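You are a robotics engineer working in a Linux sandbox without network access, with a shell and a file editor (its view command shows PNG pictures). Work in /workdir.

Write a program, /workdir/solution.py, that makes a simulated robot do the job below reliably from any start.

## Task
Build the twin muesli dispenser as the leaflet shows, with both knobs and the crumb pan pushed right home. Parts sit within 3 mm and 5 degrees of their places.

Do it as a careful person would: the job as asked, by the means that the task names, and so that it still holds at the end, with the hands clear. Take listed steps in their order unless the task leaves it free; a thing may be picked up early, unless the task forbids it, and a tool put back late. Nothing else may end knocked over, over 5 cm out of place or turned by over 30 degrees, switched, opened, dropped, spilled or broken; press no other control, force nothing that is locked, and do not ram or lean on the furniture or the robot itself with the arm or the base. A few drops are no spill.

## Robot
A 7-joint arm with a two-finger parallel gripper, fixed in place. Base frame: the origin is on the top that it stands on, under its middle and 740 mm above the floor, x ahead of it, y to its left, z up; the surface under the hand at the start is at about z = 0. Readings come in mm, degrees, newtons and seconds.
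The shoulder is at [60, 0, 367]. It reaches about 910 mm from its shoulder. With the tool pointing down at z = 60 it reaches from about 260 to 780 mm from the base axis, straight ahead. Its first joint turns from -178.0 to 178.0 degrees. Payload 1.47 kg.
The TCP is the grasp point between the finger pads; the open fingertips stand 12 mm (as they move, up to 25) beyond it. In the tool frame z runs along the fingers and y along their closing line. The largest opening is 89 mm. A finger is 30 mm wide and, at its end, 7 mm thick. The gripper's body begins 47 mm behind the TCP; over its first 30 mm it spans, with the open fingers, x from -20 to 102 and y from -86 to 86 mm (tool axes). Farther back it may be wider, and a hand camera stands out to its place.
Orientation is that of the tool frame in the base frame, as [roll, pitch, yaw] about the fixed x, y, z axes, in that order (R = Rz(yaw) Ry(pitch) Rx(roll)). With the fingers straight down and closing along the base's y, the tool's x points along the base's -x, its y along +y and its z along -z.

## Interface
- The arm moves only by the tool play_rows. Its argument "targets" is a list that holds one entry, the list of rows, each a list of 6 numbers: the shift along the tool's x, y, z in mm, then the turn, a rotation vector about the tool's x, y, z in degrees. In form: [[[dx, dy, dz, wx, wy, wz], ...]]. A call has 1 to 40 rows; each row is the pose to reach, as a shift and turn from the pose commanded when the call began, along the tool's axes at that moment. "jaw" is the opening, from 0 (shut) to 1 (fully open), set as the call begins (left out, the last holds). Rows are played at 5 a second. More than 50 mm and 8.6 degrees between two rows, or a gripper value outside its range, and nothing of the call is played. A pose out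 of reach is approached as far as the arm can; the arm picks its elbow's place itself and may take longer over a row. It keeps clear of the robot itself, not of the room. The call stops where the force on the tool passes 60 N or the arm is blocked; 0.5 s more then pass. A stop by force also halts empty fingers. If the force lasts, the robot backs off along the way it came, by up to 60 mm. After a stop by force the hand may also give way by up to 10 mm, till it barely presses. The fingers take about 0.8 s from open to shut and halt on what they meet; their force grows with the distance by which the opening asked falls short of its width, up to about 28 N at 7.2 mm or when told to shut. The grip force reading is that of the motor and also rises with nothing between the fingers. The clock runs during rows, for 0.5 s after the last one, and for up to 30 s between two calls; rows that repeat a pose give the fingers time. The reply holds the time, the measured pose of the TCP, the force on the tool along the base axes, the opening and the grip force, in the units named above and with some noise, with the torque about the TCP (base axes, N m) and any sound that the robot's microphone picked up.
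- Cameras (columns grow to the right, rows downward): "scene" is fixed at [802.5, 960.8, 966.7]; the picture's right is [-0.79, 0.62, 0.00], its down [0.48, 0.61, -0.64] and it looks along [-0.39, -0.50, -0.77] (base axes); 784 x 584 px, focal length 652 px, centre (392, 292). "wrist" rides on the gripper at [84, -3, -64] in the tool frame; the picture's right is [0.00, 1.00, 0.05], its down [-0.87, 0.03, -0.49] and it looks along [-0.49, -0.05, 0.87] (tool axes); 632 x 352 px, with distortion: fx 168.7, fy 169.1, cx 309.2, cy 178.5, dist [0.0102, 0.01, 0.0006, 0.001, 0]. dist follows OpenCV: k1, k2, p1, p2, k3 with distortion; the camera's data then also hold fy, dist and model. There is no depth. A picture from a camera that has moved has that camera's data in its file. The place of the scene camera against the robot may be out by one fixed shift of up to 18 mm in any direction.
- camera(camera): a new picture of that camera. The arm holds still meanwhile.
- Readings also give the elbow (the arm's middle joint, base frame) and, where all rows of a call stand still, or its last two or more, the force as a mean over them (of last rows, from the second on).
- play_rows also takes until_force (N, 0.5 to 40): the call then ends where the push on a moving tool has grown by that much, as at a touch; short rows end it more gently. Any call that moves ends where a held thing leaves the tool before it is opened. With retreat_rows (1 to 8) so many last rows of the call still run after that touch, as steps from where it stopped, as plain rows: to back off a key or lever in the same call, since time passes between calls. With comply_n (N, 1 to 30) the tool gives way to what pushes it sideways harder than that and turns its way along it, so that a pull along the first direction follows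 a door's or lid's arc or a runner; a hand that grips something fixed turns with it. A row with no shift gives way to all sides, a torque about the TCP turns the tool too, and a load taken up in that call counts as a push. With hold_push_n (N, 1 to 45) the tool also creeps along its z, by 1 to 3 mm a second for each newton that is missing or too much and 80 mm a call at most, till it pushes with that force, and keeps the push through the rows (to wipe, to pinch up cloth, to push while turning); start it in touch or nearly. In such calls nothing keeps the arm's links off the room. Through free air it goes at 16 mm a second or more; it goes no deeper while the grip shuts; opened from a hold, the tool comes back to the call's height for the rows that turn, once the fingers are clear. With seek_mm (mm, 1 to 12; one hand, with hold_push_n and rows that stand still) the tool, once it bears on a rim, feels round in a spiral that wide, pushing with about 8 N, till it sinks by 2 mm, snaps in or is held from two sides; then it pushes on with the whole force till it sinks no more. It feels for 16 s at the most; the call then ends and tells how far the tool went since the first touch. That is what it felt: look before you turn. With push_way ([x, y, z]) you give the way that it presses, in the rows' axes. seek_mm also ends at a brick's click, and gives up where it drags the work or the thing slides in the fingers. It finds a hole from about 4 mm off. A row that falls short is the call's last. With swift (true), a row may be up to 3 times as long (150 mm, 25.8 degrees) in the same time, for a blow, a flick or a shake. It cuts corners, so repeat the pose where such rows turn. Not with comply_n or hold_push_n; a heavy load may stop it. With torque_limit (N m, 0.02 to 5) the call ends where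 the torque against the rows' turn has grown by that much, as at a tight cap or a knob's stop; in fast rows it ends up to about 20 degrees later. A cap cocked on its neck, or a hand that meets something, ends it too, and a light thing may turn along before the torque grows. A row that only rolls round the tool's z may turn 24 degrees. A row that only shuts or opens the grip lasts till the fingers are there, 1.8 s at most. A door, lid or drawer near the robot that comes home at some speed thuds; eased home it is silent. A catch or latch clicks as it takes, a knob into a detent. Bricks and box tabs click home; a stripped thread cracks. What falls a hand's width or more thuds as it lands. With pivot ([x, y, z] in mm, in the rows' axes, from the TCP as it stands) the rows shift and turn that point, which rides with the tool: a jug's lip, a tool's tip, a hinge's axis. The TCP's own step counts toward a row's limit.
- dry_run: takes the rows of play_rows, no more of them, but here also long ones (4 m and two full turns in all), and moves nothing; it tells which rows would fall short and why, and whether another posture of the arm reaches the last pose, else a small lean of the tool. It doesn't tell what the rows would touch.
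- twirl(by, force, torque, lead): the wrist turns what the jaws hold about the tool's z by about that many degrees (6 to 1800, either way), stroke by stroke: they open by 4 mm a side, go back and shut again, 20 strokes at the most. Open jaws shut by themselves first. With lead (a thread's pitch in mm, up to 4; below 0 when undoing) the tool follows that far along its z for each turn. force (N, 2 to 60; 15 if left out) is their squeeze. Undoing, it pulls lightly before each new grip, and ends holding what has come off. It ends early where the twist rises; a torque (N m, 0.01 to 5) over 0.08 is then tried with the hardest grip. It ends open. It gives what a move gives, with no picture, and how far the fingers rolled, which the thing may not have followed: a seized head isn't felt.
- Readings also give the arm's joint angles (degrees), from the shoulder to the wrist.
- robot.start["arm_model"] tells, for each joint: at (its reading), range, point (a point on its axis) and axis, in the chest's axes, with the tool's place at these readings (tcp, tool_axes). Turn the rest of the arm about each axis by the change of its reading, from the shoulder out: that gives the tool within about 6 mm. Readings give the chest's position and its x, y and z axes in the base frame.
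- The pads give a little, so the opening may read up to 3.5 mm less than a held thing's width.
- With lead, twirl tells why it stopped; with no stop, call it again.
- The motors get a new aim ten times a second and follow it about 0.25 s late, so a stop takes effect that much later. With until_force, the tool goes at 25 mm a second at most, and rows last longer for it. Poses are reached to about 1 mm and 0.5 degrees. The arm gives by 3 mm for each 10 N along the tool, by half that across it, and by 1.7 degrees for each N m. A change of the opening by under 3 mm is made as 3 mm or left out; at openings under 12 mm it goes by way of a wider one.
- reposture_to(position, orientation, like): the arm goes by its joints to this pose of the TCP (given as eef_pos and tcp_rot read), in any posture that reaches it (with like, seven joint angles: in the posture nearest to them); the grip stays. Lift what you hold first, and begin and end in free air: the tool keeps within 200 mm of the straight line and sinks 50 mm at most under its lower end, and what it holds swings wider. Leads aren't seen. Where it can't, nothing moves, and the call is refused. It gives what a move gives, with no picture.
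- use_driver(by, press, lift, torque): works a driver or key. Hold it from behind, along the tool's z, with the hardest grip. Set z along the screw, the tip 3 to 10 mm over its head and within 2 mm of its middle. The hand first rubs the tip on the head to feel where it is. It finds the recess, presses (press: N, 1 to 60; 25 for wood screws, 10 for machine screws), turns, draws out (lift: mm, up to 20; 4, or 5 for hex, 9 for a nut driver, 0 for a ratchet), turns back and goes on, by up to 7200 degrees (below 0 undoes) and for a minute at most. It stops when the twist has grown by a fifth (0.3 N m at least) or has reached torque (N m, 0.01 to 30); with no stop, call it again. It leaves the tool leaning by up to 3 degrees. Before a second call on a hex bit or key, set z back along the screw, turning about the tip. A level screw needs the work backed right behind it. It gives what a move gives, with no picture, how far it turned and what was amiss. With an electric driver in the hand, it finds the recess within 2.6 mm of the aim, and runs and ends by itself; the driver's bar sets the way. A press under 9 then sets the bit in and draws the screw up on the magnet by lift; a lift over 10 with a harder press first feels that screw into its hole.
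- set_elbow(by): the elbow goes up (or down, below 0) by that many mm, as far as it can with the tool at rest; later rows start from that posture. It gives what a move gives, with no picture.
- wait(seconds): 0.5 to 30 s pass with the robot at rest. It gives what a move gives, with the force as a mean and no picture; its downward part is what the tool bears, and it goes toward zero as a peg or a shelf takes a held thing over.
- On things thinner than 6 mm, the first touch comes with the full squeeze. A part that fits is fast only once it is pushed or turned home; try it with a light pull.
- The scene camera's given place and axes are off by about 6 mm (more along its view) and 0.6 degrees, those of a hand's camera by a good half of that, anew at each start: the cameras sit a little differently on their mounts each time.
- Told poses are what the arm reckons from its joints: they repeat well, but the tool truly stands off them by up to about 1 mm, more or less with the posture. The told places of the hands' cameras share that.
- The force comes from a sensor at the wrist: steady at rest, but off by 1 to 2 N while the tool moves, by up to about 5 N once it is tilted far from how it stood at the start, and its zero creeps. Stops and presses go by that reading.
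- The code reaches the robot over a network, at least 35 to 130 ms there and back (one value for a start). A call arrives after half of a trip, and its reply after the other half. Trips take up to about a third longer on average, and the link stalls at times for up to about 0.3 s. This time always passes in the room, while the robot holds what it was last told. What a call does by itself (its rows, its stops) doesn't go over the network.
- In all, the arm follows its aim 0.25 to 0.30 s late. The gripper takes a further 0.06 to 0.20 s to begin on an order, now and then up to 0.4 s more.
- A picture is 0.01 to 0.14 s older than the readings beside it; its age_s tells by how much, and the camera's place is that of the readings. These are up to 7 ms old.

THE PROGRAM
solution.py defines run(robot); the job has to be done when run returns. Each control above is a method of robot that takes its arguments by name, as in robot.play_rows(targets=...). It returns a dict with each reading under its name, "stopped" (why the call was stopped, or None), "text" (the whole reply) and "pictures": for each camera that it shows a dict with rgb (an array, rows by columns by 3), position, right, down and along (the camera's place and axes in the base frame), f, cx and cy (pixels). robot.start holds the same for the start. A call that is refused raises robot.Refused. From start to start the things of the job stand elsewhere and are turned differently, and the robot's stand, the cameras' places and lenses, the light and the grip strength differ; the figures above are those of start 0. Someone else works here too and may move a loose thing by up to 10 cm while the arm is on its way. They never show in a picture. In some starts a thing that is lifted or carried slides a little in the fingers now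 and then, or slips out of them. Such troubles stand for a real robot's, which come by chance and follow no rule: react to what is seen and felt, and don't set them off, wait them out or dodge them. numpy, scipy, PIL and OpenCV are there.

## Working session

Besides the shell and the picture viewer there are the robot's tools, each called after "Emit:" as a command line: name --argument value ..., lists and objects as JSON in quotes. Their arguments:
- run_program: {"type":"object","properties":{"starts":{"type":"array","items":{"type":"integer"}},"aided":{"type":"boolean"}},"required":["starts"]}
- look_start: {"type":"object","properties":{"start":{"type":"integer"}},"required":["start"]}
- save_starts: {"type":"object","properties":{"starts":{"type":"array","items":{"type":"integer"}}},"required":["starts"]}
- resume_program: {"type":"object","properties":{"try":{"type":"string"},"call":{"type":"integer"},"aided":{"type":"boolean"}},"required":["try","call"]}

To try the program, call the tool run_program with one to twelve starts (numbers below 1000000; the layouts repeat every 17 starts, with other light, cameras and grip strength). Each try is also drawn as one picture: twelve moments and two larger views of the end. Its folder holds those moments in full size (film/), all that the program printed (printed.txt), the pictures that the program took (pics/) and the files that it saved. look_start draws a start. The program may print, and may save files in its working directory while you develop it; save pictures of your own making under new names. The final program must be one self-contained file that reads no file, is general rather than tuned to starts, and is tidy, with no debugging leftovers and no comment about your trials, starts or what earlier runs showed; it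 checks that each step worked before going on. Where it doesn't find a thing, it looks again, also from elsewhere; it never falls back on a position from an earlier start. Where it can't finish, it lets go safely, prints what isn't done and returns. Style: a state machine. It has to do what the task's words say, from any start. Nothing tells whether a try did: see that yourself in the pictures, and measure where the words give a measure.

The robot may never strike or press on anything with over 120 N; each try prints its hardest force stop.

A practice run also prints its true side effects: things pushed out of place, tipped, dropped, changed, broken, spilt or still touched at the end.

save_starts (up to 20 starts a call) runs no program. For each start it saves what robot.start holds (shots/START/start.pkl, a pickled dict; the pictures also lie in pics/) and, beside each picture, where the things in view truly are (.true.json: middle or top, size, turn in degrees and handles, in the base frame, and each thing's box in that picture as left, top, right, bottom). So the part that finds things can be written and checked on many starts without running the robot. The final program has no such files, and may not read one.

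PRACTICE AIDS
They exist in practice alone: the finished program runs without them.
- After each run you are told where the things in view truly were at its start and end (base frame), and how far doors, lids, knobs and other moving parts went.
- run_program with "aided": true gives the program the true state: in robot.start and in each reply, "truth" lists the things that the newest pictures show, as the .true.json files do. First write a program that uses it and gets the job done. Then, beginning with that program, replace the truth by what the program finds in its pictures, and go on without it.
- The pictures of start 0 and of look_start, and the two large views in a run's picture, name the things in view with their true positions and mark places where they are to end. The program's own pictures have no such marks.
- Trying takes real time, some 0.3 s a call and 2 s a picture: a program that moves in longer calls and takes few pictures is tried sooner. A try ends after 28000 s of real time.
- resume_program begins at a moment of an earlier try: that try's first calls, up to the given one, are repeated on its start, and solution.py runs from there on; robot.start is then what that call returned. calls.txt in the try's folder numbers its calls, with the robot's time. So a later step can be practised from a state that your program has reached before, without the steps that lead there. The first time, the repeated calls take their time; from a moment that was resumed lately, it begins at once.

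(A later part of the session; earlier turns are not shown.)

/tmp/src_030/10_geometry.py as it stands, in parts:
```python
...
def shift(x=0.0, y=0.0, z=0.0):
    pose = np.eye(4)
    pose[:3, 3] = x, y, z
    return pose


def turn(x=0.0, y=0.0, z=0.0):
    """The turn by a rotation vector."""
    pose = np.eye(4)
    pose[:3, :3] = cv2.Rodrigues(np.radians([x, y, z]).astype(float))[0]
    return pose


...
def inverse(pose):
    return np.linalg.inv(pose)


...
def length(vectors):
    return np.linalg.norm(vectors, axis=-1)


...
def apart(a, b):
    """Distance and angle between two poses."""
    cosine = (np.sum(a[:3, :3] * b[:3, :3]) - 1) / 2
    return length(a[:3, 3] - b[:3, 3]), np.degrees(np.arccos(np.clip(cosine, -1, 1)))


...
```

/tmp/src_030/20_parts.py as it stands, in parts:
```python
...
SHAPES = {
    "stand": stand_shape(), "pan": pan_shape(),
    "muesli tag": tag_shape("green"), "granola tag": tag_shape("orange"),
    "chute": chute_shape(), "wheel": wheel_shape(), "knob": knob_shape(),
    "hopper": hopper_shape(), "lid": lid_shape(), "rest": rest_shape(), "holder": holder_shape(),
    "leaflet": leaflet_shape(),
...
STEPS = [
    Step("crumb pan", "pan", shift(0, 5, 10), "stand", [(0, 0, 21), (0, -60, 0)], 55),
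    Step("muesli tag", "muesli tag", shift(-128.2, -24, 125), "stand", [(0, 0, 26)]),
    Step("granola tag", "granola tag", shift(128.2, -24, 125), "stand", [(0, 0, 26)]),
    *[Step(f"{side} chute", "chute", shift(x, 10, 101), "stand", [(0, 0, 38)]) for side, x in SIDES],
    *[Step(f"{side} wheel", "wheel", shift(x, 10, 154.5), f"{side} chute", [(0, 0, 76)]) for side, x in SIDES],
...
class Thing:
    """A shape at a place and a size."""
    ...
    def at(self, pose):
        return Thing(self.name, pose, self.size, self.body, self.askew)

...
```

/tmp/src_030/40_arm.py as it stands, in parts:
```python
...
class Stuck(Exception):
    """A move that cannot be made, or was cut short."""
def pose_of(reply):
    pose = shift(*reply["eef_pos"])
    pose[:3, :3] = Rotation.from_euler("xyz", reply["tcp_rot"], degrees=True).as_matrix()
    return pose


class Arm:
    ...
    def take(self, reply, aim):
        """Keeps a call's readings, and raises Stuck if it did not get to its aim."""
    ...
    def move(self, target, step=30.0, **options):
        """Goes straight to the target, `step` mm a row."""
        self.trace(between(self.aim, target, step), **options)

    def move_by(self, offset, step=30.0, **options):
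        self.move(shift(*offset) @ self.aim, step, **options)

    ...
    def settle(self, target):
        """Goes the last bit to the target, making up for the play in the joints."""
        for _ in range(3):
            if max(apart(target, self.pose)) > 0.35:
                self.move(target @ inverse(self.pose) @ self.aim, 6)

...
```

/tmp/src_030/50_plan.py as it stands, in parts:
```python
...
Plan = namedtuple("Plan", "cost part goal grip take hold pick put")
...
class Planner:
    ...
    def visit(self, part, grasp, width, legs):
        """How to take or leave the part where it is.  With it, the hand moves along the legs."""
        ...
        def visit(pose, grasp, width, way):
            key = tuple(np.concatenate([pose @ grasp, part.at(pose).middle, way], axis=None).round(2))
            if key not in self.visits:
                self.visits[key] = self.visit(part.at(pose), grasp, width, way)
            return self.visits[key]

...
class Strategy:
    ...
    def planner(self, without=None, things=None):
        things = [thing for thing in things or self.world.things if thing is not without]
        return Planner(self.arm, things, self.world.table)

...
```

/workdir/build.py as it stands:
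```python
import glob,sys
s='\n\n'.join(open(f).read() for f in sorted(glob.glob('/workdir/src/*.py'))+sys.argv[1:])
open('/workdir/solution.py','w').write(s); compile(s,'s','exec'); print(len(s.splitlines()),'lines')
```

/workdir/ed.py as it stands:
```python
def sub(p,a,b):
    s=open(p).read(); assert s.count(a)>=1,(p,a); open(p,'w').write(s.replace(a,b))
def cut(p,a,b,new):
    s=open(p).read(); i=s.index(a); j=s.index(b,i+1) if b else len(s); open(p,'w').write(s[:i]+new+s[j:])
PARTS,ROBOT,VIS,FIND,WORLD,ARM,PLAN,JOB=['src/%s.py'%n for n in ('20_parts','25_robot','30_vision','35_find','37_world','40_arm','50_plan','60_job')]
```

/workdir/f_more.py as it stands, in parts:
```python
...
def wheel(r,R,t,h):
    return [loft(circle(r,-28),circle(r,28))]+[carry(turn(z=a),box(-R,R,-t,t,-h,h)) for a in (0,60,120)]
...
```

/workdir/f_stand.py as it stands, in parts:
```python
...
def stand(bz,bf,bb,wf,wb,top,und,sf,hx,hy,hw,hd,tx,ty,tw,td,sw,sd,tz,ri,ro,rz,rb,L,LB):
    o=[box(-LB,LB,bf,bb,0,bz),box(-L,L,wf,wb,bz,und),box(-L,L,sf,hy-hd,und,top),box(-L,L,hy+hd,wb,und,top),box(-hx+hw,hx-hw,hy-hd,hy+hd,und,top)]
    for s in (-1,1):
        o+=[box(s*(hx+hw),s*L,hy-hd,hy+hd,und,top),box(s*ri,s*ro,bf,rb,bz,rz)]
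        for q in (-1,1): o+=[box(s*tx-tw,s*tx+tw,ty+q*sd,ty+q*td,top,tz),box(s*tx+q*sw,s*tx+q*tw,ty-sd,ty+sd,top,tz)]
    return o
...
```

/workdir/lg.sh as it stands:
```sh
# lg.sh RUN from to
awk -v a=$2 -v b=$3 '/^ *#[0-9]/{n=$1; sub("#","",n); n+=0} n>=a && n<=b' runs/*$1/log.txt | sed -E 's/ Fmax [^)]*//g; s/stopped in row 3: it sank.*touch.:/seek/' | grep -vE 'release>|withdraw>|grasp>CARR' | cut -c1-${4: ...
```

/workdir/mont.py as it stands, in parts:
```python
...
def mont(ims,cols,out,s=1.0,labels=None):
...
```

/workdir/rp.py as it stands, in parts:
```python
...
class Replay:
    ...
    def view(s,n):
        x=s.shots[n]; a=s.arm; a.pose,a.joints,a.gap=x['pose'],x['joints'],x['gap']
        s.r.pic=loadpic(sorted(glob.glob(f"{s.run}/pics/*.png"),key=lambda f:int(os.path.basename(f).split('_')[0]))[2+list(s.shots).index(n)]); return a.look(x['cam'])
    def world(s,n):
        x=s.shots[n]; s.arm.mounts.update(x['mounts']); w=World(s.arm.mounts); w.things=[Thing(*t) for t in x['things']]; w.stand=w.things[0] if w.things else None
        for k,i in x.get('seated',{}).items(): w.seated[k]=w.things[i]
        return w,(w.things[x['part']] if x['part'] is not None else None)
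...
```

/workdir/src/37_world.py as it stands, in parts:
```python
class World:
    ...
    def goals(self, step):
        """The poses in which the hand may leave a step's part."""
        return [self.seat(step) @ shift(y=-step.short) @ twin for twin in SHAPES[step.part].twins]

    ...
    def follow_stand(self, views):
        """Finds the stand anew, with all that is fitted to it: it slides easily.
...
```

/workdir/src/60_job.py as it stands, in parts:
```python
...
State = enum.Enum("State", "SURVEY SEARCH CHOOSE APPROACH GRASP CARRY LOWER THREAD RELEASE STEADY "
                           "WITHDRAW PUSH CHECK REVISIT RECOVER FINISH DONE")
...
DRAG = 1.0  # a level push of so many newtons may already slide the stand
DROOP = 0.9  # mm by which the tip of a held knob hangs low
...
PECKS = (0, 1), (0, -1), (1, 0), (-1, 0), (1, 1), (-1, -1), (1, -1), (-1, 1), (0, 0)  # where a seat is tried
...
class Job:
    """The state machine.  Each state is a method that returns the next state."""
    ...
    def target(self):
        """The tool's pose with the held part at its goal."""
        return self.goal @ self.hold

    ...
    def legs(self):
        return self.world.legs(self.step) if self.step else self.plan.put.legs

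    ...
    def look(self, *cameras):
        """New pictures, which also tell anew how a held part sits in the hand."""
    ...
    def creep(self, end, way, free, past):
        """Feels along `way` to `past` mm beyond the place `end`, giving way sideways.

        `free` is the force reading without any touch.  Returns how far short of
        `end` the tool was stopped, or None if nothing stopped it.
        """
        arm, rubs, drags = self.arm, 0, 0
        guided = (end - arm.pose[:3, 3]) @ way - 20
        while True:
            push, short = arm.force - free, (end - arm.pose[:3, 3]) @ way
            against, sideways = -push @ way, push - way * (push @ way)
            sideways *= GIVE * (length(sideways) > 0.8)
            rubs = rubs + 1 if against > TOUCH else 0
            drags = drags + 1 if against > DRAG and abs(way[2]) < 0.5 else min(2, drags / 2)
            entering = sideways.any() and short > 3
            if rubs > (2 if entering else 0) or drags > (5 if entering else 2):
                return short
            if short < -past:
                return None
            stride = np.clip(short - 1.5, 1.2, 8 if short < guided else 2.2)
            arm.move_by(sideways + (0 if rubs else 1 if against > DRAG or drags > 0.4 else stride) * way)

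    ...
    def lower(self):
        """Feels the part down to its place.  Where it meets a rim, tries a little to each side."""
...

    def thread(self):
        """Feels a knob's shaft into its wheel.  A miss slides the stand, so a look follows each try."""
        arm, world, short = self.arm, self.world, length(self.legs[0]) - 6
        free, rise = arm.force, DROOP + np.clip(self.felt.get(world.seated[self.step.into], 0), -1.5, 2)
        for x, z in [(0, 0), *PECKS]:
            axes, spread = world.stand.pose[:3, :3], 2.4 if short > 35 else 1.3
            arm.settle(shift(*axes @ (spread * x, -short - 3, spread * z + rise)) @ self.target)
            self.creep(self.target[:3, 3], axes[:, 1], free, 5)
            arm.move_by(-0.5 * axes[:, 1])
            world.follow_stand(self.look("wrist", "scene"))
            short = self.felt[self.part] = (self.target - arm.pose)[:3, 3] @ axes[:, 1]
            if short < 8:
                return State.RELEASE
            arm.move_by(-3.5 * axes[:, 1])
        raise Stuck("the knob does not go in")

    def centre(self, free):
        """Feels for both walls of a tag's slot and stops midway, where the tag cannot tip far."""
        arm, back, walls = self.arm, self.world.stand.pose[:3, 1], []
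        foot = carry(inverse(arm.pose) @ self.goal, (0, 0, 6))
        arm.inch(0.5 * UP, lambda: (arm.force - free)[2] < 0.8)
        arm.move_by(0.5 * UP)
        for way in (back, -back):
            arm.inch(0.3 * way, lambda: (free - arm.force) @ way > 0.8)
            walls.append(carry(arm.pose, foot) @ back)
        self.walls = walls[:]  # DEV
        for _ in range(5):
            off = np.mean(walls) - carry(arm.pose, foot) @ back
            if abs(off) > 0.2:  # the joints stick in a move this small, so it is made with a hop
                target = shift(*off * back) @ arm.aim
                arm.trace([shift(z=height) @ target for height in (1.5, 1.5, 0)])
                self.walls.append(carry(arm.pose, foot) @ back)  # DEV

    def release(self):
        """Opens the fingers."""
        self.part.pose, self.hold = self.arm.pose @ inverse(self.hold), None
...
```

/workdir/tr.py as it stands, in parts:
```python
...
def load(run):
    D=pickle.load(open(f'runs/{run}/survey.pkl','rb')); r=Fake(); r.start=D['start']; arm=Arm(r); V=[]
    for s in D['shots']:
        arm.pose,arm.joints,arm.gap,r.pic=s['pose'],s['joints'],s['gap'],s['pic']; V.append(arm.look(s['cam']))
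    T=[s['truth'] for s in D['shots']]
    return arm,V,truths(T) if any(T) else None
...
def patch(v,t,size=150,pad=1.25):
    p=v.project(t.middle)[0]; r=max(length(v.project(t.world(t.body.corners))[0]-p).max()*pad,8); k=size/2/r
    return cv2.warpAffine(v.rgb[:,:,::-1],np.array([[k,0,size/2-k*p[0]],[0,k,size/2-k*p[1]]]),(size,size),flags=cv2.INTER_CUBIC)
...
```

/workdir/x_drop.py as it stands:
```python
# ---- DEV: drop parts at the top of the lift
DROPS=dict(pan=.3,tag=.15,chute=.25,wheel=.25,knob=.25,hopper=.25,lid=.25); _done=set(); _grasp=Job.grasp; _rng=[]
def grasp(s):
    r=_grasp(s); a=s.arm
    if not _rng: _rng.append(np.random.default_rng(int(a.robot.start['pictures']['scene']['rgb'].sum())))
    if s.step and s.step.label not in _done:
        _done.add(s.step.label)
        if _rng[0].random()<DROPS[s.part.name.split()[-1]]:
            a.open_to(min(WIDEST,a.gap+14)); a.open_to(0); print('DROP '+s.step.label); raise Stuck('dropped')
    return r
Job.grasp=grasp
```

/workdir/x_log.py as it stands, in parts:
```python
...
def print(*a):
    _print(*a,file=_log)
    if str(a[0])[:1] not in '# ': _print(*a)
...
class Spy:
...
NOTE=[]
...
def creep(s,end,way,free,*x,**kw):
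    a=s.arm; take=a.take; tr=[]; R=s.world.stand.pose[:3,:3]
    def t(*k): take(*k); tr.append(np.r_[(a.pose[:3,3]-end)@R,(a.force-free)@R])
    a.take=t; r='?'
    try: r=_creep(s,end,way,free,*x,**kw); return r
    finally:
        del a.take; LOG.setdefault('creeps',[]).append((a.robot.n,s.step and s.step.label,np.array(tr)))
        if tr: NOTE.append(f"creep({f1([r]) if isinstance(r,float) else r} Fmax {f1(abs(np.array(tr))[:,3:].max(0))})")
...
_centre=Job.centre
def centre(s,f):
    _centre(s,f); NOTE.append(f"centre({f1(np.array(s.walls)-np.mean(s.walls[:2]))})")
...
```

Emit:
run_program --starts '[66,53,41,45]' --aided true

```text
start 66: the program ran to its end; ended at 1325 s after 981 calls; force stops 0; side effects: none; picture: runs/031_start66/film.png
truly, at the start (base frame, mm): crumb pan middle [475.0, -279.0, 12.0], turned 22.0 degrees; muesli tag middle [283.0, -403.0, 22.0], turned -122.0 degrees; chute middle [-79.0, -355.0, 40.0], turned 89.0 degrees; paddle wheel middle [177.0, -301.0, 14.0], turned 56.0 degrees; portion knob middle [238.0, -437.0, 16.0], turned 41.0 degrees; hopper middle [27.0, -311.0, 76.0], turned -178.0 degrees; hopper lid middle [137.0, -485.0, 11.0], turned -45.0 degrees; granola tag middle [666.0, -155.0, 22.0], turned -132.0 degrees; chute middle [496.0, -8.0, 40.0], turned 95.0 degrees; paddle wheel middle [584.0, -92.0, 14.0], turned 39.0 degrees; portion knob middle [612.0, -197.0, 16.0], turned 43.0 degrees; hopper middle [655.0, 5.0, 67.0], turned -20.0 degrees; hopper lid middle [838.0, -34.0, 11.0], turned 84.0 degrees; dispenser stand middle [338.0, -146.0, 61.0], turned 34.0 degrees; parts rest middle [268.0, -414.0, 6.0], turned 41.0 degrees; parts rest middle [641.0, -173.0, 6.0], turned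 43.0 degrees
truly, at the end (base frame, mm): crumb pan middle [327.0, -132.0, 22.0], turned 32.0 degrees; muesli tag middle [237.0, -222.0, 139.0], turned -148.0 degrees; chute middle [270.0, -164.0, 139.0], turned -148.0 degrees; paddle wheel middle [380.0, -92.0, 146.0], turned -148.0 degrees; portion knob middle [389.0, -106.0, 145.0], turned 32.0 degrees; hopper middle [382.0, -92.0, 244.0], turned 32.0 degrees; hopper lid middle [382.0, -92.0, 326.0], turned -148.0 degrees; granola tag middle [449.0, -89.0, 139.0], turned -148.0 degrees; chute middle [382.0, -93.0, 139.0], turned 32.0 degrees; paddle wheel middle [270.0, -162.0, 146.0], turned -147.0 degrees; portion knob middle [278.0, -176.0, 145.0], turned 33.0 degrees; hopper middle [270.0, -164.0, 244.0], turned 31.0 degrees; hopper lid middle [270.0, -164.0, 326.0], turned -149.0 degrees; dispenser stand middle [330.0, -136.0, 61.0], turned 32.0 degrees
DROP crumb pan
GRASP: dropped
CARRY: the held thing left the tool; the commanded pose is now the measured one
DROP right lid
GRASP: dropped
The dispenser is built.
END mem 1042

start 53: the program ran to its end; ended at 1298 s after 940 calls; force stops 0; side effects: none; picture: runs/031_start53/film.png
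truly, at the start (base frame, mm): crumb pan middle [302.0, 413.0, 16.0], turned 124.0 degrees; muesli tag middle [227.0, 635.0, 26.0], turned -48.0 degrees; chute middle [236.0, 115.0, 44.0], turned 133.0 degrees; paddle wheel middle [329.0, 169.0, 18.0], turned 107.0 degrees; portion knob middle [537.0, -15.0, 20.0], turned 166.0 degrees; hopper middle [270.0, 2.0, 79.0], turned -58.0 degrees; hopper lid middle [448.0, 197.0, 15.0], turned 131.0 degrees; granola tag middle [475.0, 15.0, 26.0], turned -21.0 degrees; chute middle [22.0, 480.0, 44.0], turned -62.0 degrees; paddle wheel middle [112.0, 603.0, 18.0], turned 139.0 degrees; portion knob middle [274.0, 591.0, 20.0], turned 138.0 degrees; hopper middle [-45.0, 632.0, 70.0], turned 139.0 degrees; hopper lid middle [99.0, 753.0, 15.0], turned -86.0 degrees; dispenser stand middle [172.0, 335.0, 65.0], turned 123.0 degrees
truly, at the end (base frame, mm): crumb pan middle [167.0, 331.0, 26.0], turned 122.0 degrees; muesli tag middle [256.0, 243.0, 141.0], turned -58.0 degrees; chute middle [127.0, 385.0, 141.0], turned 122.0 degrees; paddle wheel middle [196.0, 274.0, 148.0], turned 123.0 degrees; portion knob middle [139.0, 393.0, 148.0], turned 122.0 degrees; hopper middle [127.0, 385.0, 245.0], turned 122.0 degrees; hopper lid middle [197.0, 274.0, 326.0], turned 122.0 degrees; granola tag middle [124.0, 451.0, 141.0], turned -58.0 degrees; chute middle [197.0, 275.0, 141.0], turned 123.0 degrees; paddle wheel middle [126.0, 384.0, 148.0], turned 122.0 degrees; portion knob middle [209.0, 282.0, 148.0], turned 123.0 degrees; hopper middle [197.0, 274.0, 245.0], turned -57.0 degrees; hopper lid middle [126.0, 385.0, 326.0], turned -58.0 degrees; dispenser stand middle [171.0, 335.0, 65.0], turned 122.0 degrees
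DROP muesli tag
GRASP: dropped
DROP left hopper
GRASP: dropped
APPROACH: something has been moved
APPROACH: the lid is not where it was
The dispenser is built.
END mem 944

start 41: the program ran to its end; ended at 1979 s after 1650 calls; force stops 0; side effects: none; picture: runs/031_start41/film.png
truly, at the start (base frame, mm): crumb pan middle [528.0, 56.0, 14.0], turned 76.0 degrees; muesli tag middle [549.0, 300.0, 24.0], turned 71.0 degrees; chute middle [208.0, -152.0, 42.0], turned 18.0 degrees; paddle wheel middle [338.0, -112.0, 17.0], turned 73.0 degrees; portion knob middle [410.0, -160.0, 18.0], turned 75.0 degrees; hopper middle [153.0, -251.0, 77.0], turned 81.0 degrees; hopper lid middle [344.0, -367.0, 13.0], turned -115.0 degrees; granola tag middle [458.0, -115.0, 24.0], turned 68.0 degrees; chute middle [297.0, 310.0, 42.0], turned -150.0 degrees; paddle wheel middle [404.0, 323.0, 17.0], turned 86.0 degrees; portion knob middle [515.0, 256.0, 18.0], turned 69.0 degrees; hopper middle [386.0, 561.0, 69.0], turned 70.0 degrees; hopper lid middle [549.0, 484.0, 13.0], turned 169.0 degrees; leaflet middle [174.0, 532.0, 138.0], turned 74.0 degrees; dispenser stand middle [332.0, 92.0, 63.0], turned 75.0 degrees; hopper holder middle [369.0, 463.0, 8.0], turned 55.0 degrees
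truly, at the end (base frame, mm): crumb pan middle [325.0, 92.0, 24.0], turned 76.0 degrees; muesli tag middle [321.0, -33.0, 139.0], turned 76.0 degrees; chute middle [304.0, 31.0, 139.0], turned 76.0 degrees; paddle wheel middle [336.0, 157.0, 146.0], turned -104.0 degrees; portion knob middle [402.0, -136.0, 18.0], turned 56.0 degrees; hopper middle [153.0, -251.0, 77.0], turned 81.0 degrees; hopper lid middle [344.0, -367.0, 13.0], turned -115.0 degrees; granola tag middle [383.0, 204.0, 139.0], turned -104.0 degrees; chute middle [336.0, 157.0, 139.0], turned -104.0 degrees; paddle wheel middle [302.0, 31.0, 146.0], turned 76.0 degrees; portion knob middle [318.0, 27.0, 145.0], turned 76.0 degrees; hopper middle [386.0, 561.0, 69.0], turned 70.0 degrees; hopper lid middle [549.0, 484.0, 13.0], turned 169.0 degrees; parts rest middle [421.0, -117.0, 8.0], turned 79.0 degrees; dispenser stand middle [330.0, 92.0, 63.0], turned 76.0 degrees; hopper holder middle [153.0, -251.0, 8.0], turned 81.0 degrees
DROP crumb pan
GRASP: dropped
DROP granola tag
GRASP: dropped
DROP right knob
GRASP: dropped
THREAD: the knob does not go in
THREAD: the knob does not go in
THREAD: the knob does not go in
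THREAD: the knob does not go in
THREAD: the knob does not go in
THREAD: the knob does not go in
THREAD: the knob does not go in
Not fitted: right knob, left hopper, right hopper, left lid, right lid
END granola tag[-1.2,-0.8,0.3;0,3] left wheel[-0.9,2.5,0.6;0,0] right knob[-131,-0.1,-0.4;0,1] left hopper[-311,77,-165;5,0] right hopper[403,52,-173;-6,0] left lid[-376,-136,-309;-11,0] right lid[369,-125,-309;-87,0] mem 963

start 45: the program ran to its end; ended at 776 s after 483 calls; force stops 0; side effects: mu chute b on the floor; picture: runs/031_start45/film.png
truly, at the start (base frame, mm): crumb pan middle [460.0, 192.0, 13.0], turned 83.0 degrees; muesli tag middle [528.0, 1.0, 23.0], turned -86.0 degrees; chute middle [203.0, -23.0, 41.0], turned 79.0 degrees; paddle wheel middle [304.0, -45.0, 15.0], turned 103.0 degrees; portion knob middle [499.0, -70.0, 17.0], turned 98.0 degrees; hopper middle [279.0, -206.0, 77.0], turned -66.0 degrees; hopper lid middle [484.0, -196.0, 11.0], turned -94.0 degrees; granola tag middle [439.0, 434.0, 23.0], turned -69.0 degrees; chute middle [221.0, 670.0, 41.0], turned 128.0 degrees; paddle wheel middle [318.0, 443.0, 15.0], turned 57.0 degrees; portion knob middle [456.0, 348.0, 17.0], turned 161.0 degrees; hopper middle [148.0, 525.0, 69.0], turned 38.0 degrees; hopper lid middle [394.0, 637.0, 11.0], turned 69.0 degrees; dispenser stand middle [273.0, 192.0, 63.0], turned 89.0 degrees; hopper holder middle [284.0, 545.0, 6.0], turned 114.0 degrees; parts rest middle [445.0, 410.0, 6.0], turned 92.0 degrees
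truly, at the end (base frame, mm): crumb pan middle [268.0, 191.0, 23.0], turned 89.0 degrees; muesli tag middle [295.0, 65.0, 141.0], turned -91.0 degrees; chute middle [262.0, 126.0, 141.0], turned 89.0 degrees; paddle wheel middle [304.0, -45.0, 15.0], turned 103.0 degrees; portion knob middle [499.0, -70.0, 17.0], turned 98.0 degrees; hopper middle [279.0, -206.0, 77.0], turned -66.0 degrees; hopper lid middle [484.0, -196.0, 11.0], turned -94.0 degrees; granola tag middle [300.0, 318.0, 141.0], turned -91.0 degrees; paddle wheel middle [318.0, 443.0, 15.0], turned 57.0 degrees; portion knob middle [456.0, 348.0, 17.0], turned 161.0 degrees; hopper middle [148.0, 525.0, 69.0], turned 38.0 degrees; hopper lid middle [394.0, 637.0, 11.0], turned 69.0 degrees; dispenser stand middle [273.0, 192.0, 63.0], turned 89.0 degrees; parts rest middle [499.0, -32.0, 6.0], turned 93.0 degrees
APPROACH: something has been moved
APPROACH: the granola tag is not where it was
APPROACH: the granola tag is gone
DROP right chute
GRASP: dropped
SEARCH: not found: chute
SEARCH: not found: chute
Not fitted: right chute, left wheel, right wheel, left knob, right knob, left hopper, right hopper, left lid, right lid
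END right chute[-133,-0.2,-0.2;0,0] left wheel[-169,-46,-133;14,0] right wheel[185,-50,-133;-32,0] left knob[226,-175,-131;72,0] right knob[93,-175,-131;72,0] left hopper[-331,-24,-170;25,0] right hopper[264,122,-178;-51,0] left lid[-317,-229,-317;-3,0] right lid[380,-122,-317;-20,0] mem 844
```

```bash
cd /workdir; sh lg.sh 031_start41 0 9999 420 | sed -n '/== right knob/,$p' | head -16; grep -h "thread>" runs/031_start{66,53}/log.txt | cut -c1-300;  sh lg.sh 031_start45 0 9999 200 | sed -n '/== granola/,/== left chute/p' | head -20
```

```text
#567 choose>APPR == right knob cost 38 w30 lean 0,0  cpu9
#579 approach>GRAS  knob[0.4,0.4,-0.9|68] knob[0.1,0.4,-0.6|67] knob[-0.1,0.3,0|53]
    #583 play_rows  {'heard': 'thud'} F [0.7, -0.4, 0.7]
DROP right knob
GRASP: dropped
#586 recover>SEAR  
#617 search>CHOO  missing []  cpu22
#617 choose>APPR == left knob cost 51 w30 lean 15,15  cpu10
#630 approach>GRAS  knob[-0.2,0.6,-0.6|61] knob[0,0.1,-0.3|70] knob[0,0.4,0|46]
#639 carry>THRE  held[-0.4,-1.6,-0.3|49] stand[0,0.8,0|72] held[-0.1,-0.2,-0.6|45] stand[0,0.4,-0.1|69] stand[0,0,0.1|71]
#661 thread>RELE  creep(0.6) held[0,0.1,0.3|37] stand[0,-0.4,0|76]
#667 check>CHOO  stand[0,-0.1,0.1|76] seated[0.2,0.2,-0.6,1,0.1,-0.1|59]
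#667 choose>APPR == right knob cost 62 w30 lean 15,15 
#679 approach>GRAS  knob[0.1,0,-0.3|67] knob[0.4,0.3,-0.4|50] knob[0.3,0.5,-0.2|38]
#689 carry>THRE  held[0,-0.9,-0.5|44] stand[-0.2,-0.2,0|73] held[0,-0.6,-0.2|49] stand[0,0,0|71] stand[-0.4,0.3,0|70]
#800 thread>None  creep(46) held[0,-0.8,-0.2|42] stand[0.3,-0.3,0|72] creep(45) held[0,-0.8,-0.2|46] stand[0,0.2,0|73] creep(46) held[0,-0.5,-0.2|44] stand[0.1,-0.2,0.1|70] creep(40) held[0,-1.1,0|36] stand[0.2,0.2,0|72] creep(41) held[0,-0.7,0.1|47] stand[-0.2,0.1,-0.1|72] creep(39) held[0,-0.9,-0.5|44] stand[0,-0.2,0.1|71] creep(42) held[0,-0.9,0.1|36] stand[0,0.1,0|72] creep(42) held[0,-0.6,0|33] stand[-0.1,0,0|72
#621 thread>RELE  creep(-3.1 Fmax 0.3,1.9,0.6) held[0,-0.5,0.1|38] stand[0.4,1.9,0.6|68]
#695 thread>RELE  creep(40 Fmax 0.3,2.1,0.6) held[0,0.2,0.2|43] stand[-0.3,5.2,-1.1|70] creep(None Fmax 1.1,2,2.5) held[0,0,0|43] stand[-0.7,3.1,-0.8|69]
#551 thread>RELE  creep(-0.2 Fmax 0.3,3.2,0.7) held[0,-0.4,-0.5|43] stand[0.1,-0.3,0|73]
#600 thread>RELE  creep(2.3 Fmax 0.4,2.8,0.6) held[0,-0.4,-0.7|45] stand[-0.1,0.7,-0.2|70]
#203 choose>APPR == granola tag cost 1 w4 lean 0,0 
#210 approach>None rest:445mm|48 missing [] gran[0.3,-0.4,-0.5|28] gran[12,5.6,8.8|63]
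APPROACH: the granola tag is not where it was
#211 recover>CHOO  
#211 choose>APPR == granola tag cost 1 w4 lean 0,0 
#215 approach>None rest:445mm|47 missing ['granola tag'] gran[-0.1,-0.1,0.3|24]
APPROACH: the granola tag is gone
#215 recover>SEAR  
#250 search>CHOO wheel:1mm|44 hopper:2mm|47 hopper:1mm|47 granola tag:1mm|48 missing []  cpu17
#250 choose>APPR == granola tag cost 3 w4 lean 0,0 
#260 approach>GRAS  gran[0,-0.1,0.4|48] gran[0,0,-0.2|64] gran[0,0,-0.1|66]
#269 carry>LOWE  held[0,0.5,0.8|67] stand[0,0.2,-0.1|65] held[0,0.1,0.8|61] stand[0.1,0,0|66] stand[0.2,-0.4,0.2|73]
    #282 play_rows seek [-0.3, -0.3, -10.6]} F [-0.2, -0.2, 1.0]
#304 lower>RELE  creep(10) SEEK(-0.2,-0.3,-11) creep(-0.5) centre(0.6,-0.6,-0.3,-0.3,-0.3,0.4,-0.5)
#306 steady>WITH  sway 0.4/[0]
#311 check>CHOO  stand[-0.1,0.2,-0.2|67] seated[0.4,-0.3,0.2,0.4,-0.6,0.4|73]
#311 choose>APPR == right chute cost 3 w55 lean 0,0 
#326 approach>GRAS  chut[-0.5,-0.3,-0.7|75] chut[0.2,0.2,1|72] chut[0.5,-0.4,1|63]
    #330 play_rows  {'heard': 'thud, thud'} F [0.2, 0.1, 0.0]
DROP right chute
```

```bash
cd /workdir; export OMP_NUM_THREADS=1 OPENBLAS_NUM_THREADS=1; cat > t2.py <<'E'
import pickle,glob,numpy as np,sys
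for run in sorted(glob.glob(f'runs/{sys.argv[1]}/log.pkl')):
    L=pickle.load(open(run,'rb'))
    for n,l,tr in L.get('creeps',[]):
        if l and ('knob' in l) and len(tr) and int(sys.argv[2])<n<int(sys.argv[3]):
            f=-tr[:,4]; print(run[5:16],n,f'x{tr[0,0]:.1f}>{tr[-1,0]:.1f} z{tr[0,2]:.1f}>{tr[-1,2]:.1f}',' '.join(f'{y:.0f}:{a:.1f}' + (f'({x:.0f},{z:.0f})' if np.hypot(x,z)>.8 else '') for y,a,x,z in zip(tr[:,1],f,tr[:,3],tr[:,5]) if a>0.6))
E
python3 t2.py 031_start41 680 805; python3 t2.py 031_start66 0 900; cat > t3.py <<'E'
from rp import *
R=Replay(sys.argv[1]); ims=[];lab=[]
for n in map(int,sys.argv[2:]):
    n=max(k for k in R.shots if k<=n and R.shots[k]['cam']=='wrist'); w,p=R.world(n); im=patch(R.view(n),p,330,0.9); ims.append((255*(im/255)**.6).astype(np.uint8)); lab.append(n)
mont(ims,3,'v/a.png',labels=lab)
E
python3 t3.py 031_start41 626 630 639 676 679 689
```

```text
031_start41 697 x0.1>0.0 z1.2>2.0 -46:2.2(-0,1) -46:2.3(-0,1) -46:2.3(-0,1)
031_start41 708 x-0.2>-0.4 z3.1>4.2 -46:2.2(-0,1) -45:2.9(0,1) -45:2.8(0,1)
031_start41 717 x-0.4>-0.5 z-2.2>-1.7 -46:1.5 -46:2.7
031_start41 729 x2.5>2.6 z0.9>1.4 -41:1.7 -40:2.8(0,1) -40:2.6(0,1) -40:2.6(0,1)
031_start41 740 x-2.4>-1.9 z1.5>1.7 -42:2.1(1,0) -41:3.0(2,1) -41:3.0(1,1) -41:2.8(1,1)
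031_start41 752 x2.1>2.1 z4.2>4.1 -41:0.6 -40:1.0 -39:1.6(0,-1) -39:2.8(-0,-1) -39:2.8(-0,-1) -39:2.8(-0,-1)
031_start41 762 x-1.7>-1.4 z-0.9>-0.5 -43:3.4(4,4) -42:4.8(3,2) -42:4.1(3,1)
031_start41 771 x2.9>2.3 z-1.4>-1.0 -42:2.2
031_start41 784 x-2.3>-1.8 z4.5>4.0 -43:1.4(1,-0) -42:1.4(1,-0) -41:2.0(1,-0) -40:2.6(1,-0) -40:2.5(1,-0) -40:2.2(1,-0)
031_start41 796 x-0.3>-0.2 z1.3>2.3 -39:3.6(0,2) -39:3.3(0,2) -39:2.6(0,1)
031_start66 618 x-0.0>0.4 z1.4>1.2 -0:0.7 1:1.9 2:1.7 3:1.9
031_start66 656 x0.6>0.4 z1.0>1.4 -46:2.1 -45:1.7 -45:0.9 -44:2.1 -41:1.4 -40:2.0
031_start66 692 x-0.7>0.2 z3.4>4.6 -45:1.5(1,1) -45:2.0(-0,2) -43:1.7(1,1) -41:0.9(0,1) -41:1.5(-1,1) -40:1.1(-0,1) -38:1.6(-0,2) -38:1.8(1,2) -21:1.2 -20:0.9 -20:0.7 -12:1.6(-0,2) -10:0.8(0,1) 3:0.6
```

View /workdir/v/a.png

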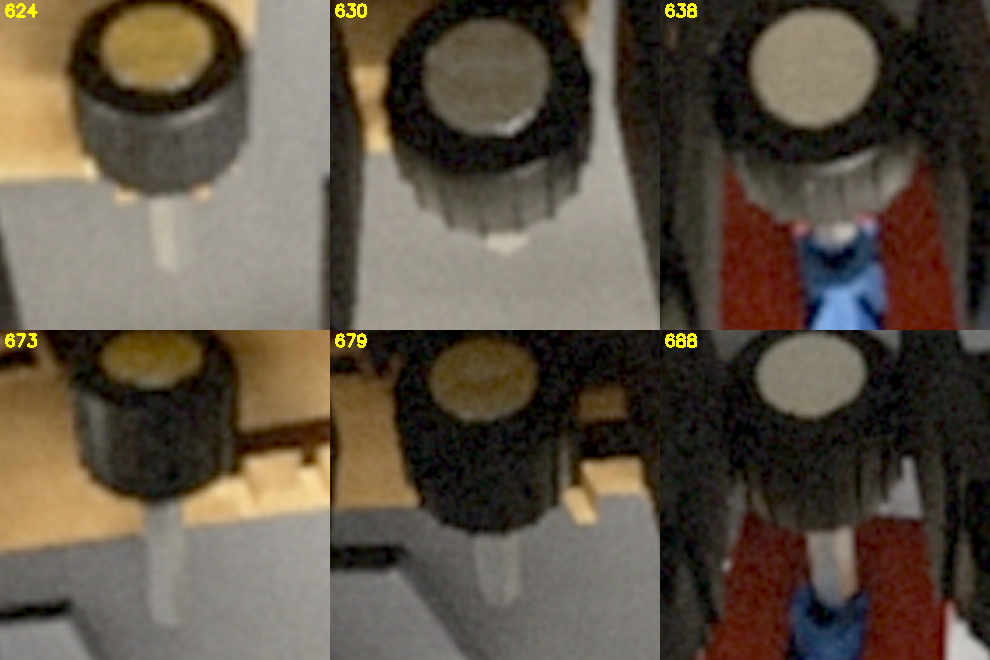

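```bash
cd /workdir; sed -n '795,800p' runs/031_start41/calls.txt | cut -c1-150; cat > x_resume.py <<'E'
# ---- DEV: rebuild the Job from a log, and go on in a given state
def rebuild(robot,run,n):
    L=pickle.load(open(f'/workdir/runs/{run}/log.pkl','rb')); x=[s for s in L['shots'] if s['n']<=n][-1]
    now=robot.start; spy=Spy(robot); spy.start=L['start']; spy.n=n; j=Job(spy); J[0]=j; j.arm.take({**now,'stopped':None},pose_of(now))
    j.arm.mounts.update(x['mounts']); w=j.world; w.things=[Thing(*t) for t in x['things']]; w.stand=w.things[0]; w.scene_known=True
    w.seated={k:w.things[i] for k,i in x['seated'].items()}; j.hold=x['hold']; j.part=w.things[x['part']] if x['part'] is not None else None
    j.step=next((s for s in STEPS if s.label==x['step']),None)
    w.footprints=[Thing(*t).world(SHAPES[t[0]].body.corners) for t in next(s for s in L['shots'] if s['state']=='approach')['things']]
    if j.hold is not None:
        g=j.part.shape.grips[0]._replace(width=j.arm.gap+1); goal=min(w.goals(j.step),key=lambda g:apart(g,j.arm.pose@inverse(j.hold))[1])
        put=j.strategy.planner(j.part).visit(j.part.at(goal),j.hold,g.width,w.legs(j.step)); j.plan=Plan(0,j.part,goal,g,j.hold,j.hold,put,put)
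    return j
def go(j,state,until):
    while state is not State.DONE and not until(j,state):
        try: state=getattr(j,state.name.lower())()
        except Stuck as e: print(f'{state.name}: {e}'); j.troubles[len(j.world.seated)]+=1; state=State.RECOVER
E
cat > x_t.py <<'E'
def run(robot):
    j=rebuild(robot,'031_start41',796); a=j.arm; R=j.world.stand.pose[:3,:3]; way=R[:,1]
    a.move_by(-12*way,4); free=a.force; j.creep(j.target[:3,3],way,free,5); print(*NOTE); NOTE.clear()
    done=0
    for angle in (5,10,15,20,25,30,15,0,-5,-10,-15,-20,-25,-30):
        axis=shift(*(a.pose@inverse(j.hold))[:3,3]); a.move(axis@turn(*way*(angle-done))@inverse(axis)@a.aim); done=angle
        F=(a.force-free)@R; s=j.creep(j.target[:3,3]-25*way,way,free,0); print(angle,F,*NOTE); NOTE.clear()
        if s is None: break
E
python3 build.py x_log.py x_resume.py x_t.py
```

```text
795 1125.5 s play_rows
796 1126.5 s play_rows
797 1127.6 s play_rows
798 1127.7 s camera
799 1127.8 s camera
800 1129.4 s play_rows
2346 lines
```

Emit:
resume_program --try "031_start41" --call 796 --aided true

```text
start 41: the program ran to its end; ended at 1154 s after 25 calls; force stops 0; side effects: mu knob a is still touched; picture: runs/032_start41/film.png
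truly, at the start (base frame, mm): crumb pan middle [528.0, 56.0, 14.0], turned 76.0 degrees; muesli tag middle [549.0, 300.0, 24.0], turned 71.0 degrees; chute middle [208.0, -152.0, 42.0], turned 18.0 degrees; paddle wheel middle [338.0, -112.0, 17.0], turned 73.0 degrees; portion knob middle [410.0, -160.0, 18.0], turned 75.0 degrees; hopper middle [153.0, -251.0, 77.0], turned 81.0 degrees; hopper lid middle [344.0, -367.0, 13.0], turned -115.0 degrees; granola tag middle [458.0, -115.0, 24.0], turned 68.0 degrees; chute middle [297.0, 310.0, 42.0], turned -150.0 degrees; paddle wheel middle [404.0, 323.0, 17.0], turned 86.0 degrees; portion knob middle [515.0, 256.0, 18.0], turned 69.0 degrees; hopper middle [386.0, 561.0, 69.0], turned 70.0 degrees; hopper lid middle [549.0, 484.0, 13.0], turned 169.0 degrees; leaflet middle [174.0, 532.0, 138.0], turned 74.0 degrees; dispenser stand middle [332.0, 92.0, 63.0], turned 75.0 degrees; hopper holder middle [369.0, 463.0, 8.0], turned 55.0 degrees
truly, at the end (base frame, mm): crumb pan middle [326.0, 92.0, 24.0], turned 75.0 degrees; muesli tag middle [322.0, -33.0, 139.0], turned 76.0 degrees; chute middle [305.0, 31.0, 139.0], turned 75.0 degrees; paddle wheel middle [335.0, 158.0, 148.0], turned -104.0 degrees; portion knob middle [375.0, 147.0, 149.0], turned -109.0 degrees; hopper middle [153.0, -251.0, 77.0], turned 81.0 degrees; hopper lid middle [344.0, -367.0, 13.0], turned -115.0 degrees; granola tag middle [383.0, 204.0, 139.0], turned -105.0 degrees; chute middle [337.0, 158.0, 140.0], turned -105.0 degrees; paddle wheel middle [304.0, 31.0, 146.0], turned 75.0 degrees; portion knob middle [319.0, 27.0, 145.0], turned 75.0 degrees; hopper middle [386.0, 561.0, 69.0], turned 70.0 degrees; hopper lid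 middle [549.0, 484.0, 13.0], turned 169.0 degrees; dispenser stand middle [331.0, 92.0, 63.0], turned 75.0 degrees; parts rest middle [544.0, 284.0, 8.0], turned 64.0 degrees; parts rest middle [421.0, -124.0, 8.0], turned 75.0 degrees
creep(45 Fmax 0.4,2.6,1.8)
5 [ 0.1  0.  -0.2] creep(3.3 Fmax 0.4,3.2,0.6)
10 [ 1.1 -2.9 -0.3] creep(3.3 Fmax 0.8,2.9,0.1)
15 [ 0.3 -3.   0.2]
20 [ 1.2 -2.6  0.5] creep(3 Fmax 1,2.6,0.6)
25 [ 0.6 -3.1  0.3]
30 [ 0.4 -4.   0.4]
15 [ 0.2 -0.5 -0.5] creep(None Fmax 0.3,0.2,0.5)
```

```bash
cd /workdir; cat > /tmp/e.py <<'E'
from ed import *
sub(JOB,'''            drags = drags + 1 if against > DRAG and abs(way[2]) < 0.5 else min(2, drags / 2)
''','''            drags = drags + against if against > DRAG and abs(way[2]) < 0.5 else min(3, drags / 2)
''')
sub(JOB,"drags > (5 if entering else 2)","drags > (9 if entering else 3)")
sub(JOB,"drags > 0.4","drags > 0.6")
cut(JOB,'    def thread(self):','    def centre(','''    def thread(self):
        """Feels a knob's shaft into its wheel.  A miss slides the stand, so a look follows each try."""
        arm, world, short = self.arm, self.world, length(self.legs[0]) - 6
        free, rise = arm.force, DROOP + np.clip(self.felt.get(world.seated[self.step.into], 0), -1.5, 2)
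        mouth = 43 * self.part.size
        for attempt, (x, z) in enumerate([(0, 0), *PECKS]):
            way, spread = world.stand.pose[:3, 1], 2.4 if short > mouth else 1.3
            arm.settle(shift(*world.stand.pose[:3, :3] @ (spread * x, -short - 3, spread * z + rise)) @ self.target)
            twistable = np.inf if attempt > 1 or "knob" in world.dropped else mouth
            while 8 < (self.creep(self.target[:3, 3], way, free, 5) or 0) < twistable and self.twist(way, free):
                pass
            arm.move_by(-0.5 * way)
            world.follow_stand(self.look("wrist", "scene"))
            short = self.felt[self.part] = (self.target - arm.pose)[:3, 3] @ way
            if short < 8:
                return State.RELEASE
            arm.move_by(-3.5 * way)
        raise Stuck("the knob does not go in")

    def twist(self, way, free):
        """Rolls a pressed knob to and fro until its flats meet those of the wheel.  Tells whether it went on."""
        def roll(angle):
            axis = shift(*(arm.pose @ inverse(self.hold))[:3, 3])
            arm.move(axis @ turn(*way * angle) @ inverse(axis) @ arm.aim)

        arm, rolled, freed = self.arm, 0, False
        for angle in (8, 16, 24, 32, 16, 0, -8, -16, -24, -32):
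            if not freed:
                roll(angle - rolled)
                rolled, eased = angle, (free - arm.force) @ way < DRAG
                freed = eased and self.creep(arm.pose[:3, 3] + 7 * way, way, free, 0) is None
        roll(-rolled)
        return freed

''')
E
PYTHONPATH=. python3 /tmp/e.py; cat > x_t.py <<'E'
def run(robot):
    j=rebuild(robot,'031_start41',689); j.world.dropped.add('knob')
    go(j,State.THREAD,lambda j,s:s is State.CHOOSE or s is State.RECOVER)
E
python3 build.py x_log.py x_resume.py x_t.py
```

```text
2359 lines
```

Emit:
resume_program --try "031_start41" --call 689 --aided true

```text
start 41: the program ran to its end; ended at 1071 s after 45 calls; force stops 0; side effects: none; picture: runs/033_start41/film.png
truly, at the start (base frame, mm): crumb pan middle [528.0, 56.0, 14.0], turned 76.0 degrees; muesli tag middle [549.0, 300.0, 24.0], turned 71.0 degrees; chute middle [208.0, -152.0, 42.0], turned 18.0 degrees; paddle wheel middle [338.0, -112.0, 17.0], turned 73.0 degrees; portion knob middle [410.0, -160.0, 18.0], turned 75.0 degrees; hopper middle [153.0, -251.0, 77.0], turned 81.0 degrees; hopper lid middle [344.0, -367.0, 13.0], turned -115.0 degrees; granola tag middle [458.0, -115.0, 24.0], turned 68.0 degrees; chute middle [297.0, 310.0, 42.0], turned -150.0 degrees; paddle wheel middle [404.0, 323.0, 17.0], turned 86.0 degrees; portion knob middle [515.0, 256.0, 18.0], turned 69.0 degrees; hopper middle [386.0, 561.0, 69.0], turned 70.0 degrees; hopper lid middle [549.0, 484.0, 13.0], turned 169.0 degrees; leaflet middle [174.0, 532.0, 138.0], turned 74.0 degrees; dispenser stand middle [332.0, 92.0, 63.0], turned 75.0 degrees; hopper holder middle [369.0, 463.0, 8.0], turned 55.0 degrees
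truly, at the end (base frame, mm): crumb pan middle [327.0, 92.0, 24.0], turned 75.0 degrees; muesli tag middle [322.0, -33.0, 139.0], turned 76.0 degrees; chute middle [305.0, 31.0, 139.0], turned 75.0 degrees; paddle wheel middle [337.0, 157.0, 146.0], turned -105.0 degrees; portion knob middle [352.0, 153.0, 145.0], turned 168.0 degrees; hopper middle [153.0, -251.0, 77.0], turned 81.0 degrees; hopper lid middle [344.0, -367.0, 13.0], turned -115.0 degrees; granola tag middle [384.0, 204.0, 139.0], turned -105.0 degrees; chute middle [338.0, 157.0, 139.0], turned -105.0 degrees; paddle wheel middle [304.0, 31.0, 146.0], turned 75.0 degrees; portion knob middle [319.0, 27.0, 145.0], turned 75.0 degrees; hopper middle [386.0, 561.0, 69.0], turned 70.0 degrees; hopper lid middle [549.0, 484.0, 13.0], turned 169.0 degrees; dispenser stand middle [332.0, 92.0, 63.0], turned 75.0 degrees; parts rest middle [544.0, 284.0, 8.0], turned 64.0 degrees; parts rest middle [421.0, -124.0, 8.0], turned 75.0 degrees
```

```bash
cd /workdir; sh lg.sh 033_start41 0 9999 900; python3 t2.py 033_start41 0 9999
```

```text
#728 thread>RELE  creep(39) creep(None) creep(-0.8) held[0,-0.5,-0.1|27] stand[0.1,-0.2,0.2|71]
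#734 check>CHOO  stand[-0.3,-0.2,-0.1|73] seated[1.3,-0.3,-0.5,1.1,0.1,-1|55]
033_start41 702 x-0.1>0.5 z1.3>2.3 -45:1.1 -44:1.6(0,1) -40:2.5(1,1) -40:2.5(1,1) -39:2.4(1,1)
033_start41 710 x-0.1>-0.2 z0.0>0.4 
033_start41 725 x-0.0>0.1 z1.9>2.2 0:1.8 1:2.7
```

```bash
cd /workdir; sh lg.sh 031_start66 0 9999 200 | grep -B5 -A8 "CARRY: the held"; cat > ends.sh <<'E'
for f in runs/$1*/log.txt; do echo $(dirname $f | cut -c6-) $(grep -h "^END" $f); done
E
sed -i 's/^DROPS=dict(.*); _done/DROPS=dict(pan=.1,tag=.1,chute=.35,wheel=.35,knob=.25,hopper=.3,lid=.25); _done/' x_drop.py; python3 build.py x_log.py x_drop.py
```

```text
#110 search>CHOO wheel:1mm|48 knob:2mm|47 knob:2mm|46 granola tag:1mm|36 muesli tag:1mm|38 missing []  cpu29
#110 choose>APPR == crumb pan cost 8 w4 lean 0,0 
#119 approach>GRAS  pan[0.3,0,0.3|55] pan[0.4,0.7,-0.3|58] pan[0.5,0.5,-0.2|62]
    #123 reposture_to the held thing left the tool; the commanded pose is now the measured o {'heard': 'thud'} F [-0.4, -0.7, 0.2]
#123 carry>None  
CARRY: the held thing left the tool; the commanded pose is now the measured one
#124 recover>SEAR  
#154 search>CHOO wheel:1mm|45 knob:2mm|49 knob:2mm|40 granola tag:1mm|32 pan:6mm|58 missing []  cpu27
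#154 choose>APPR == crumb pan cost 8 w4 lean 0,0 
#164 approach>GRAS  pan[0.9,0.9,-0.3|64] pan[0.5,0.8,-0.2|51] pan[0.2,0.1,-0.1|46]
#174 carry>LOWE  held[0,-1,0.7|52] stand[-0.3,0.3,-0.1|56] held[0,-0.6,0.2|52] stand[0.3,0.3,-0.1|53] stand[0,0,0|30]
#189 lower>RELE  creep(-1.4)
#218 push>CHEC  stand[0.1,0.5,0.2|58] creep(-1.7)
#220 check>CHOO  stand[-0.1,2,-0.1|63] seated[-0.7,-0.4,1.4,1.8,0.1,0.3|57]
2349 lines
```

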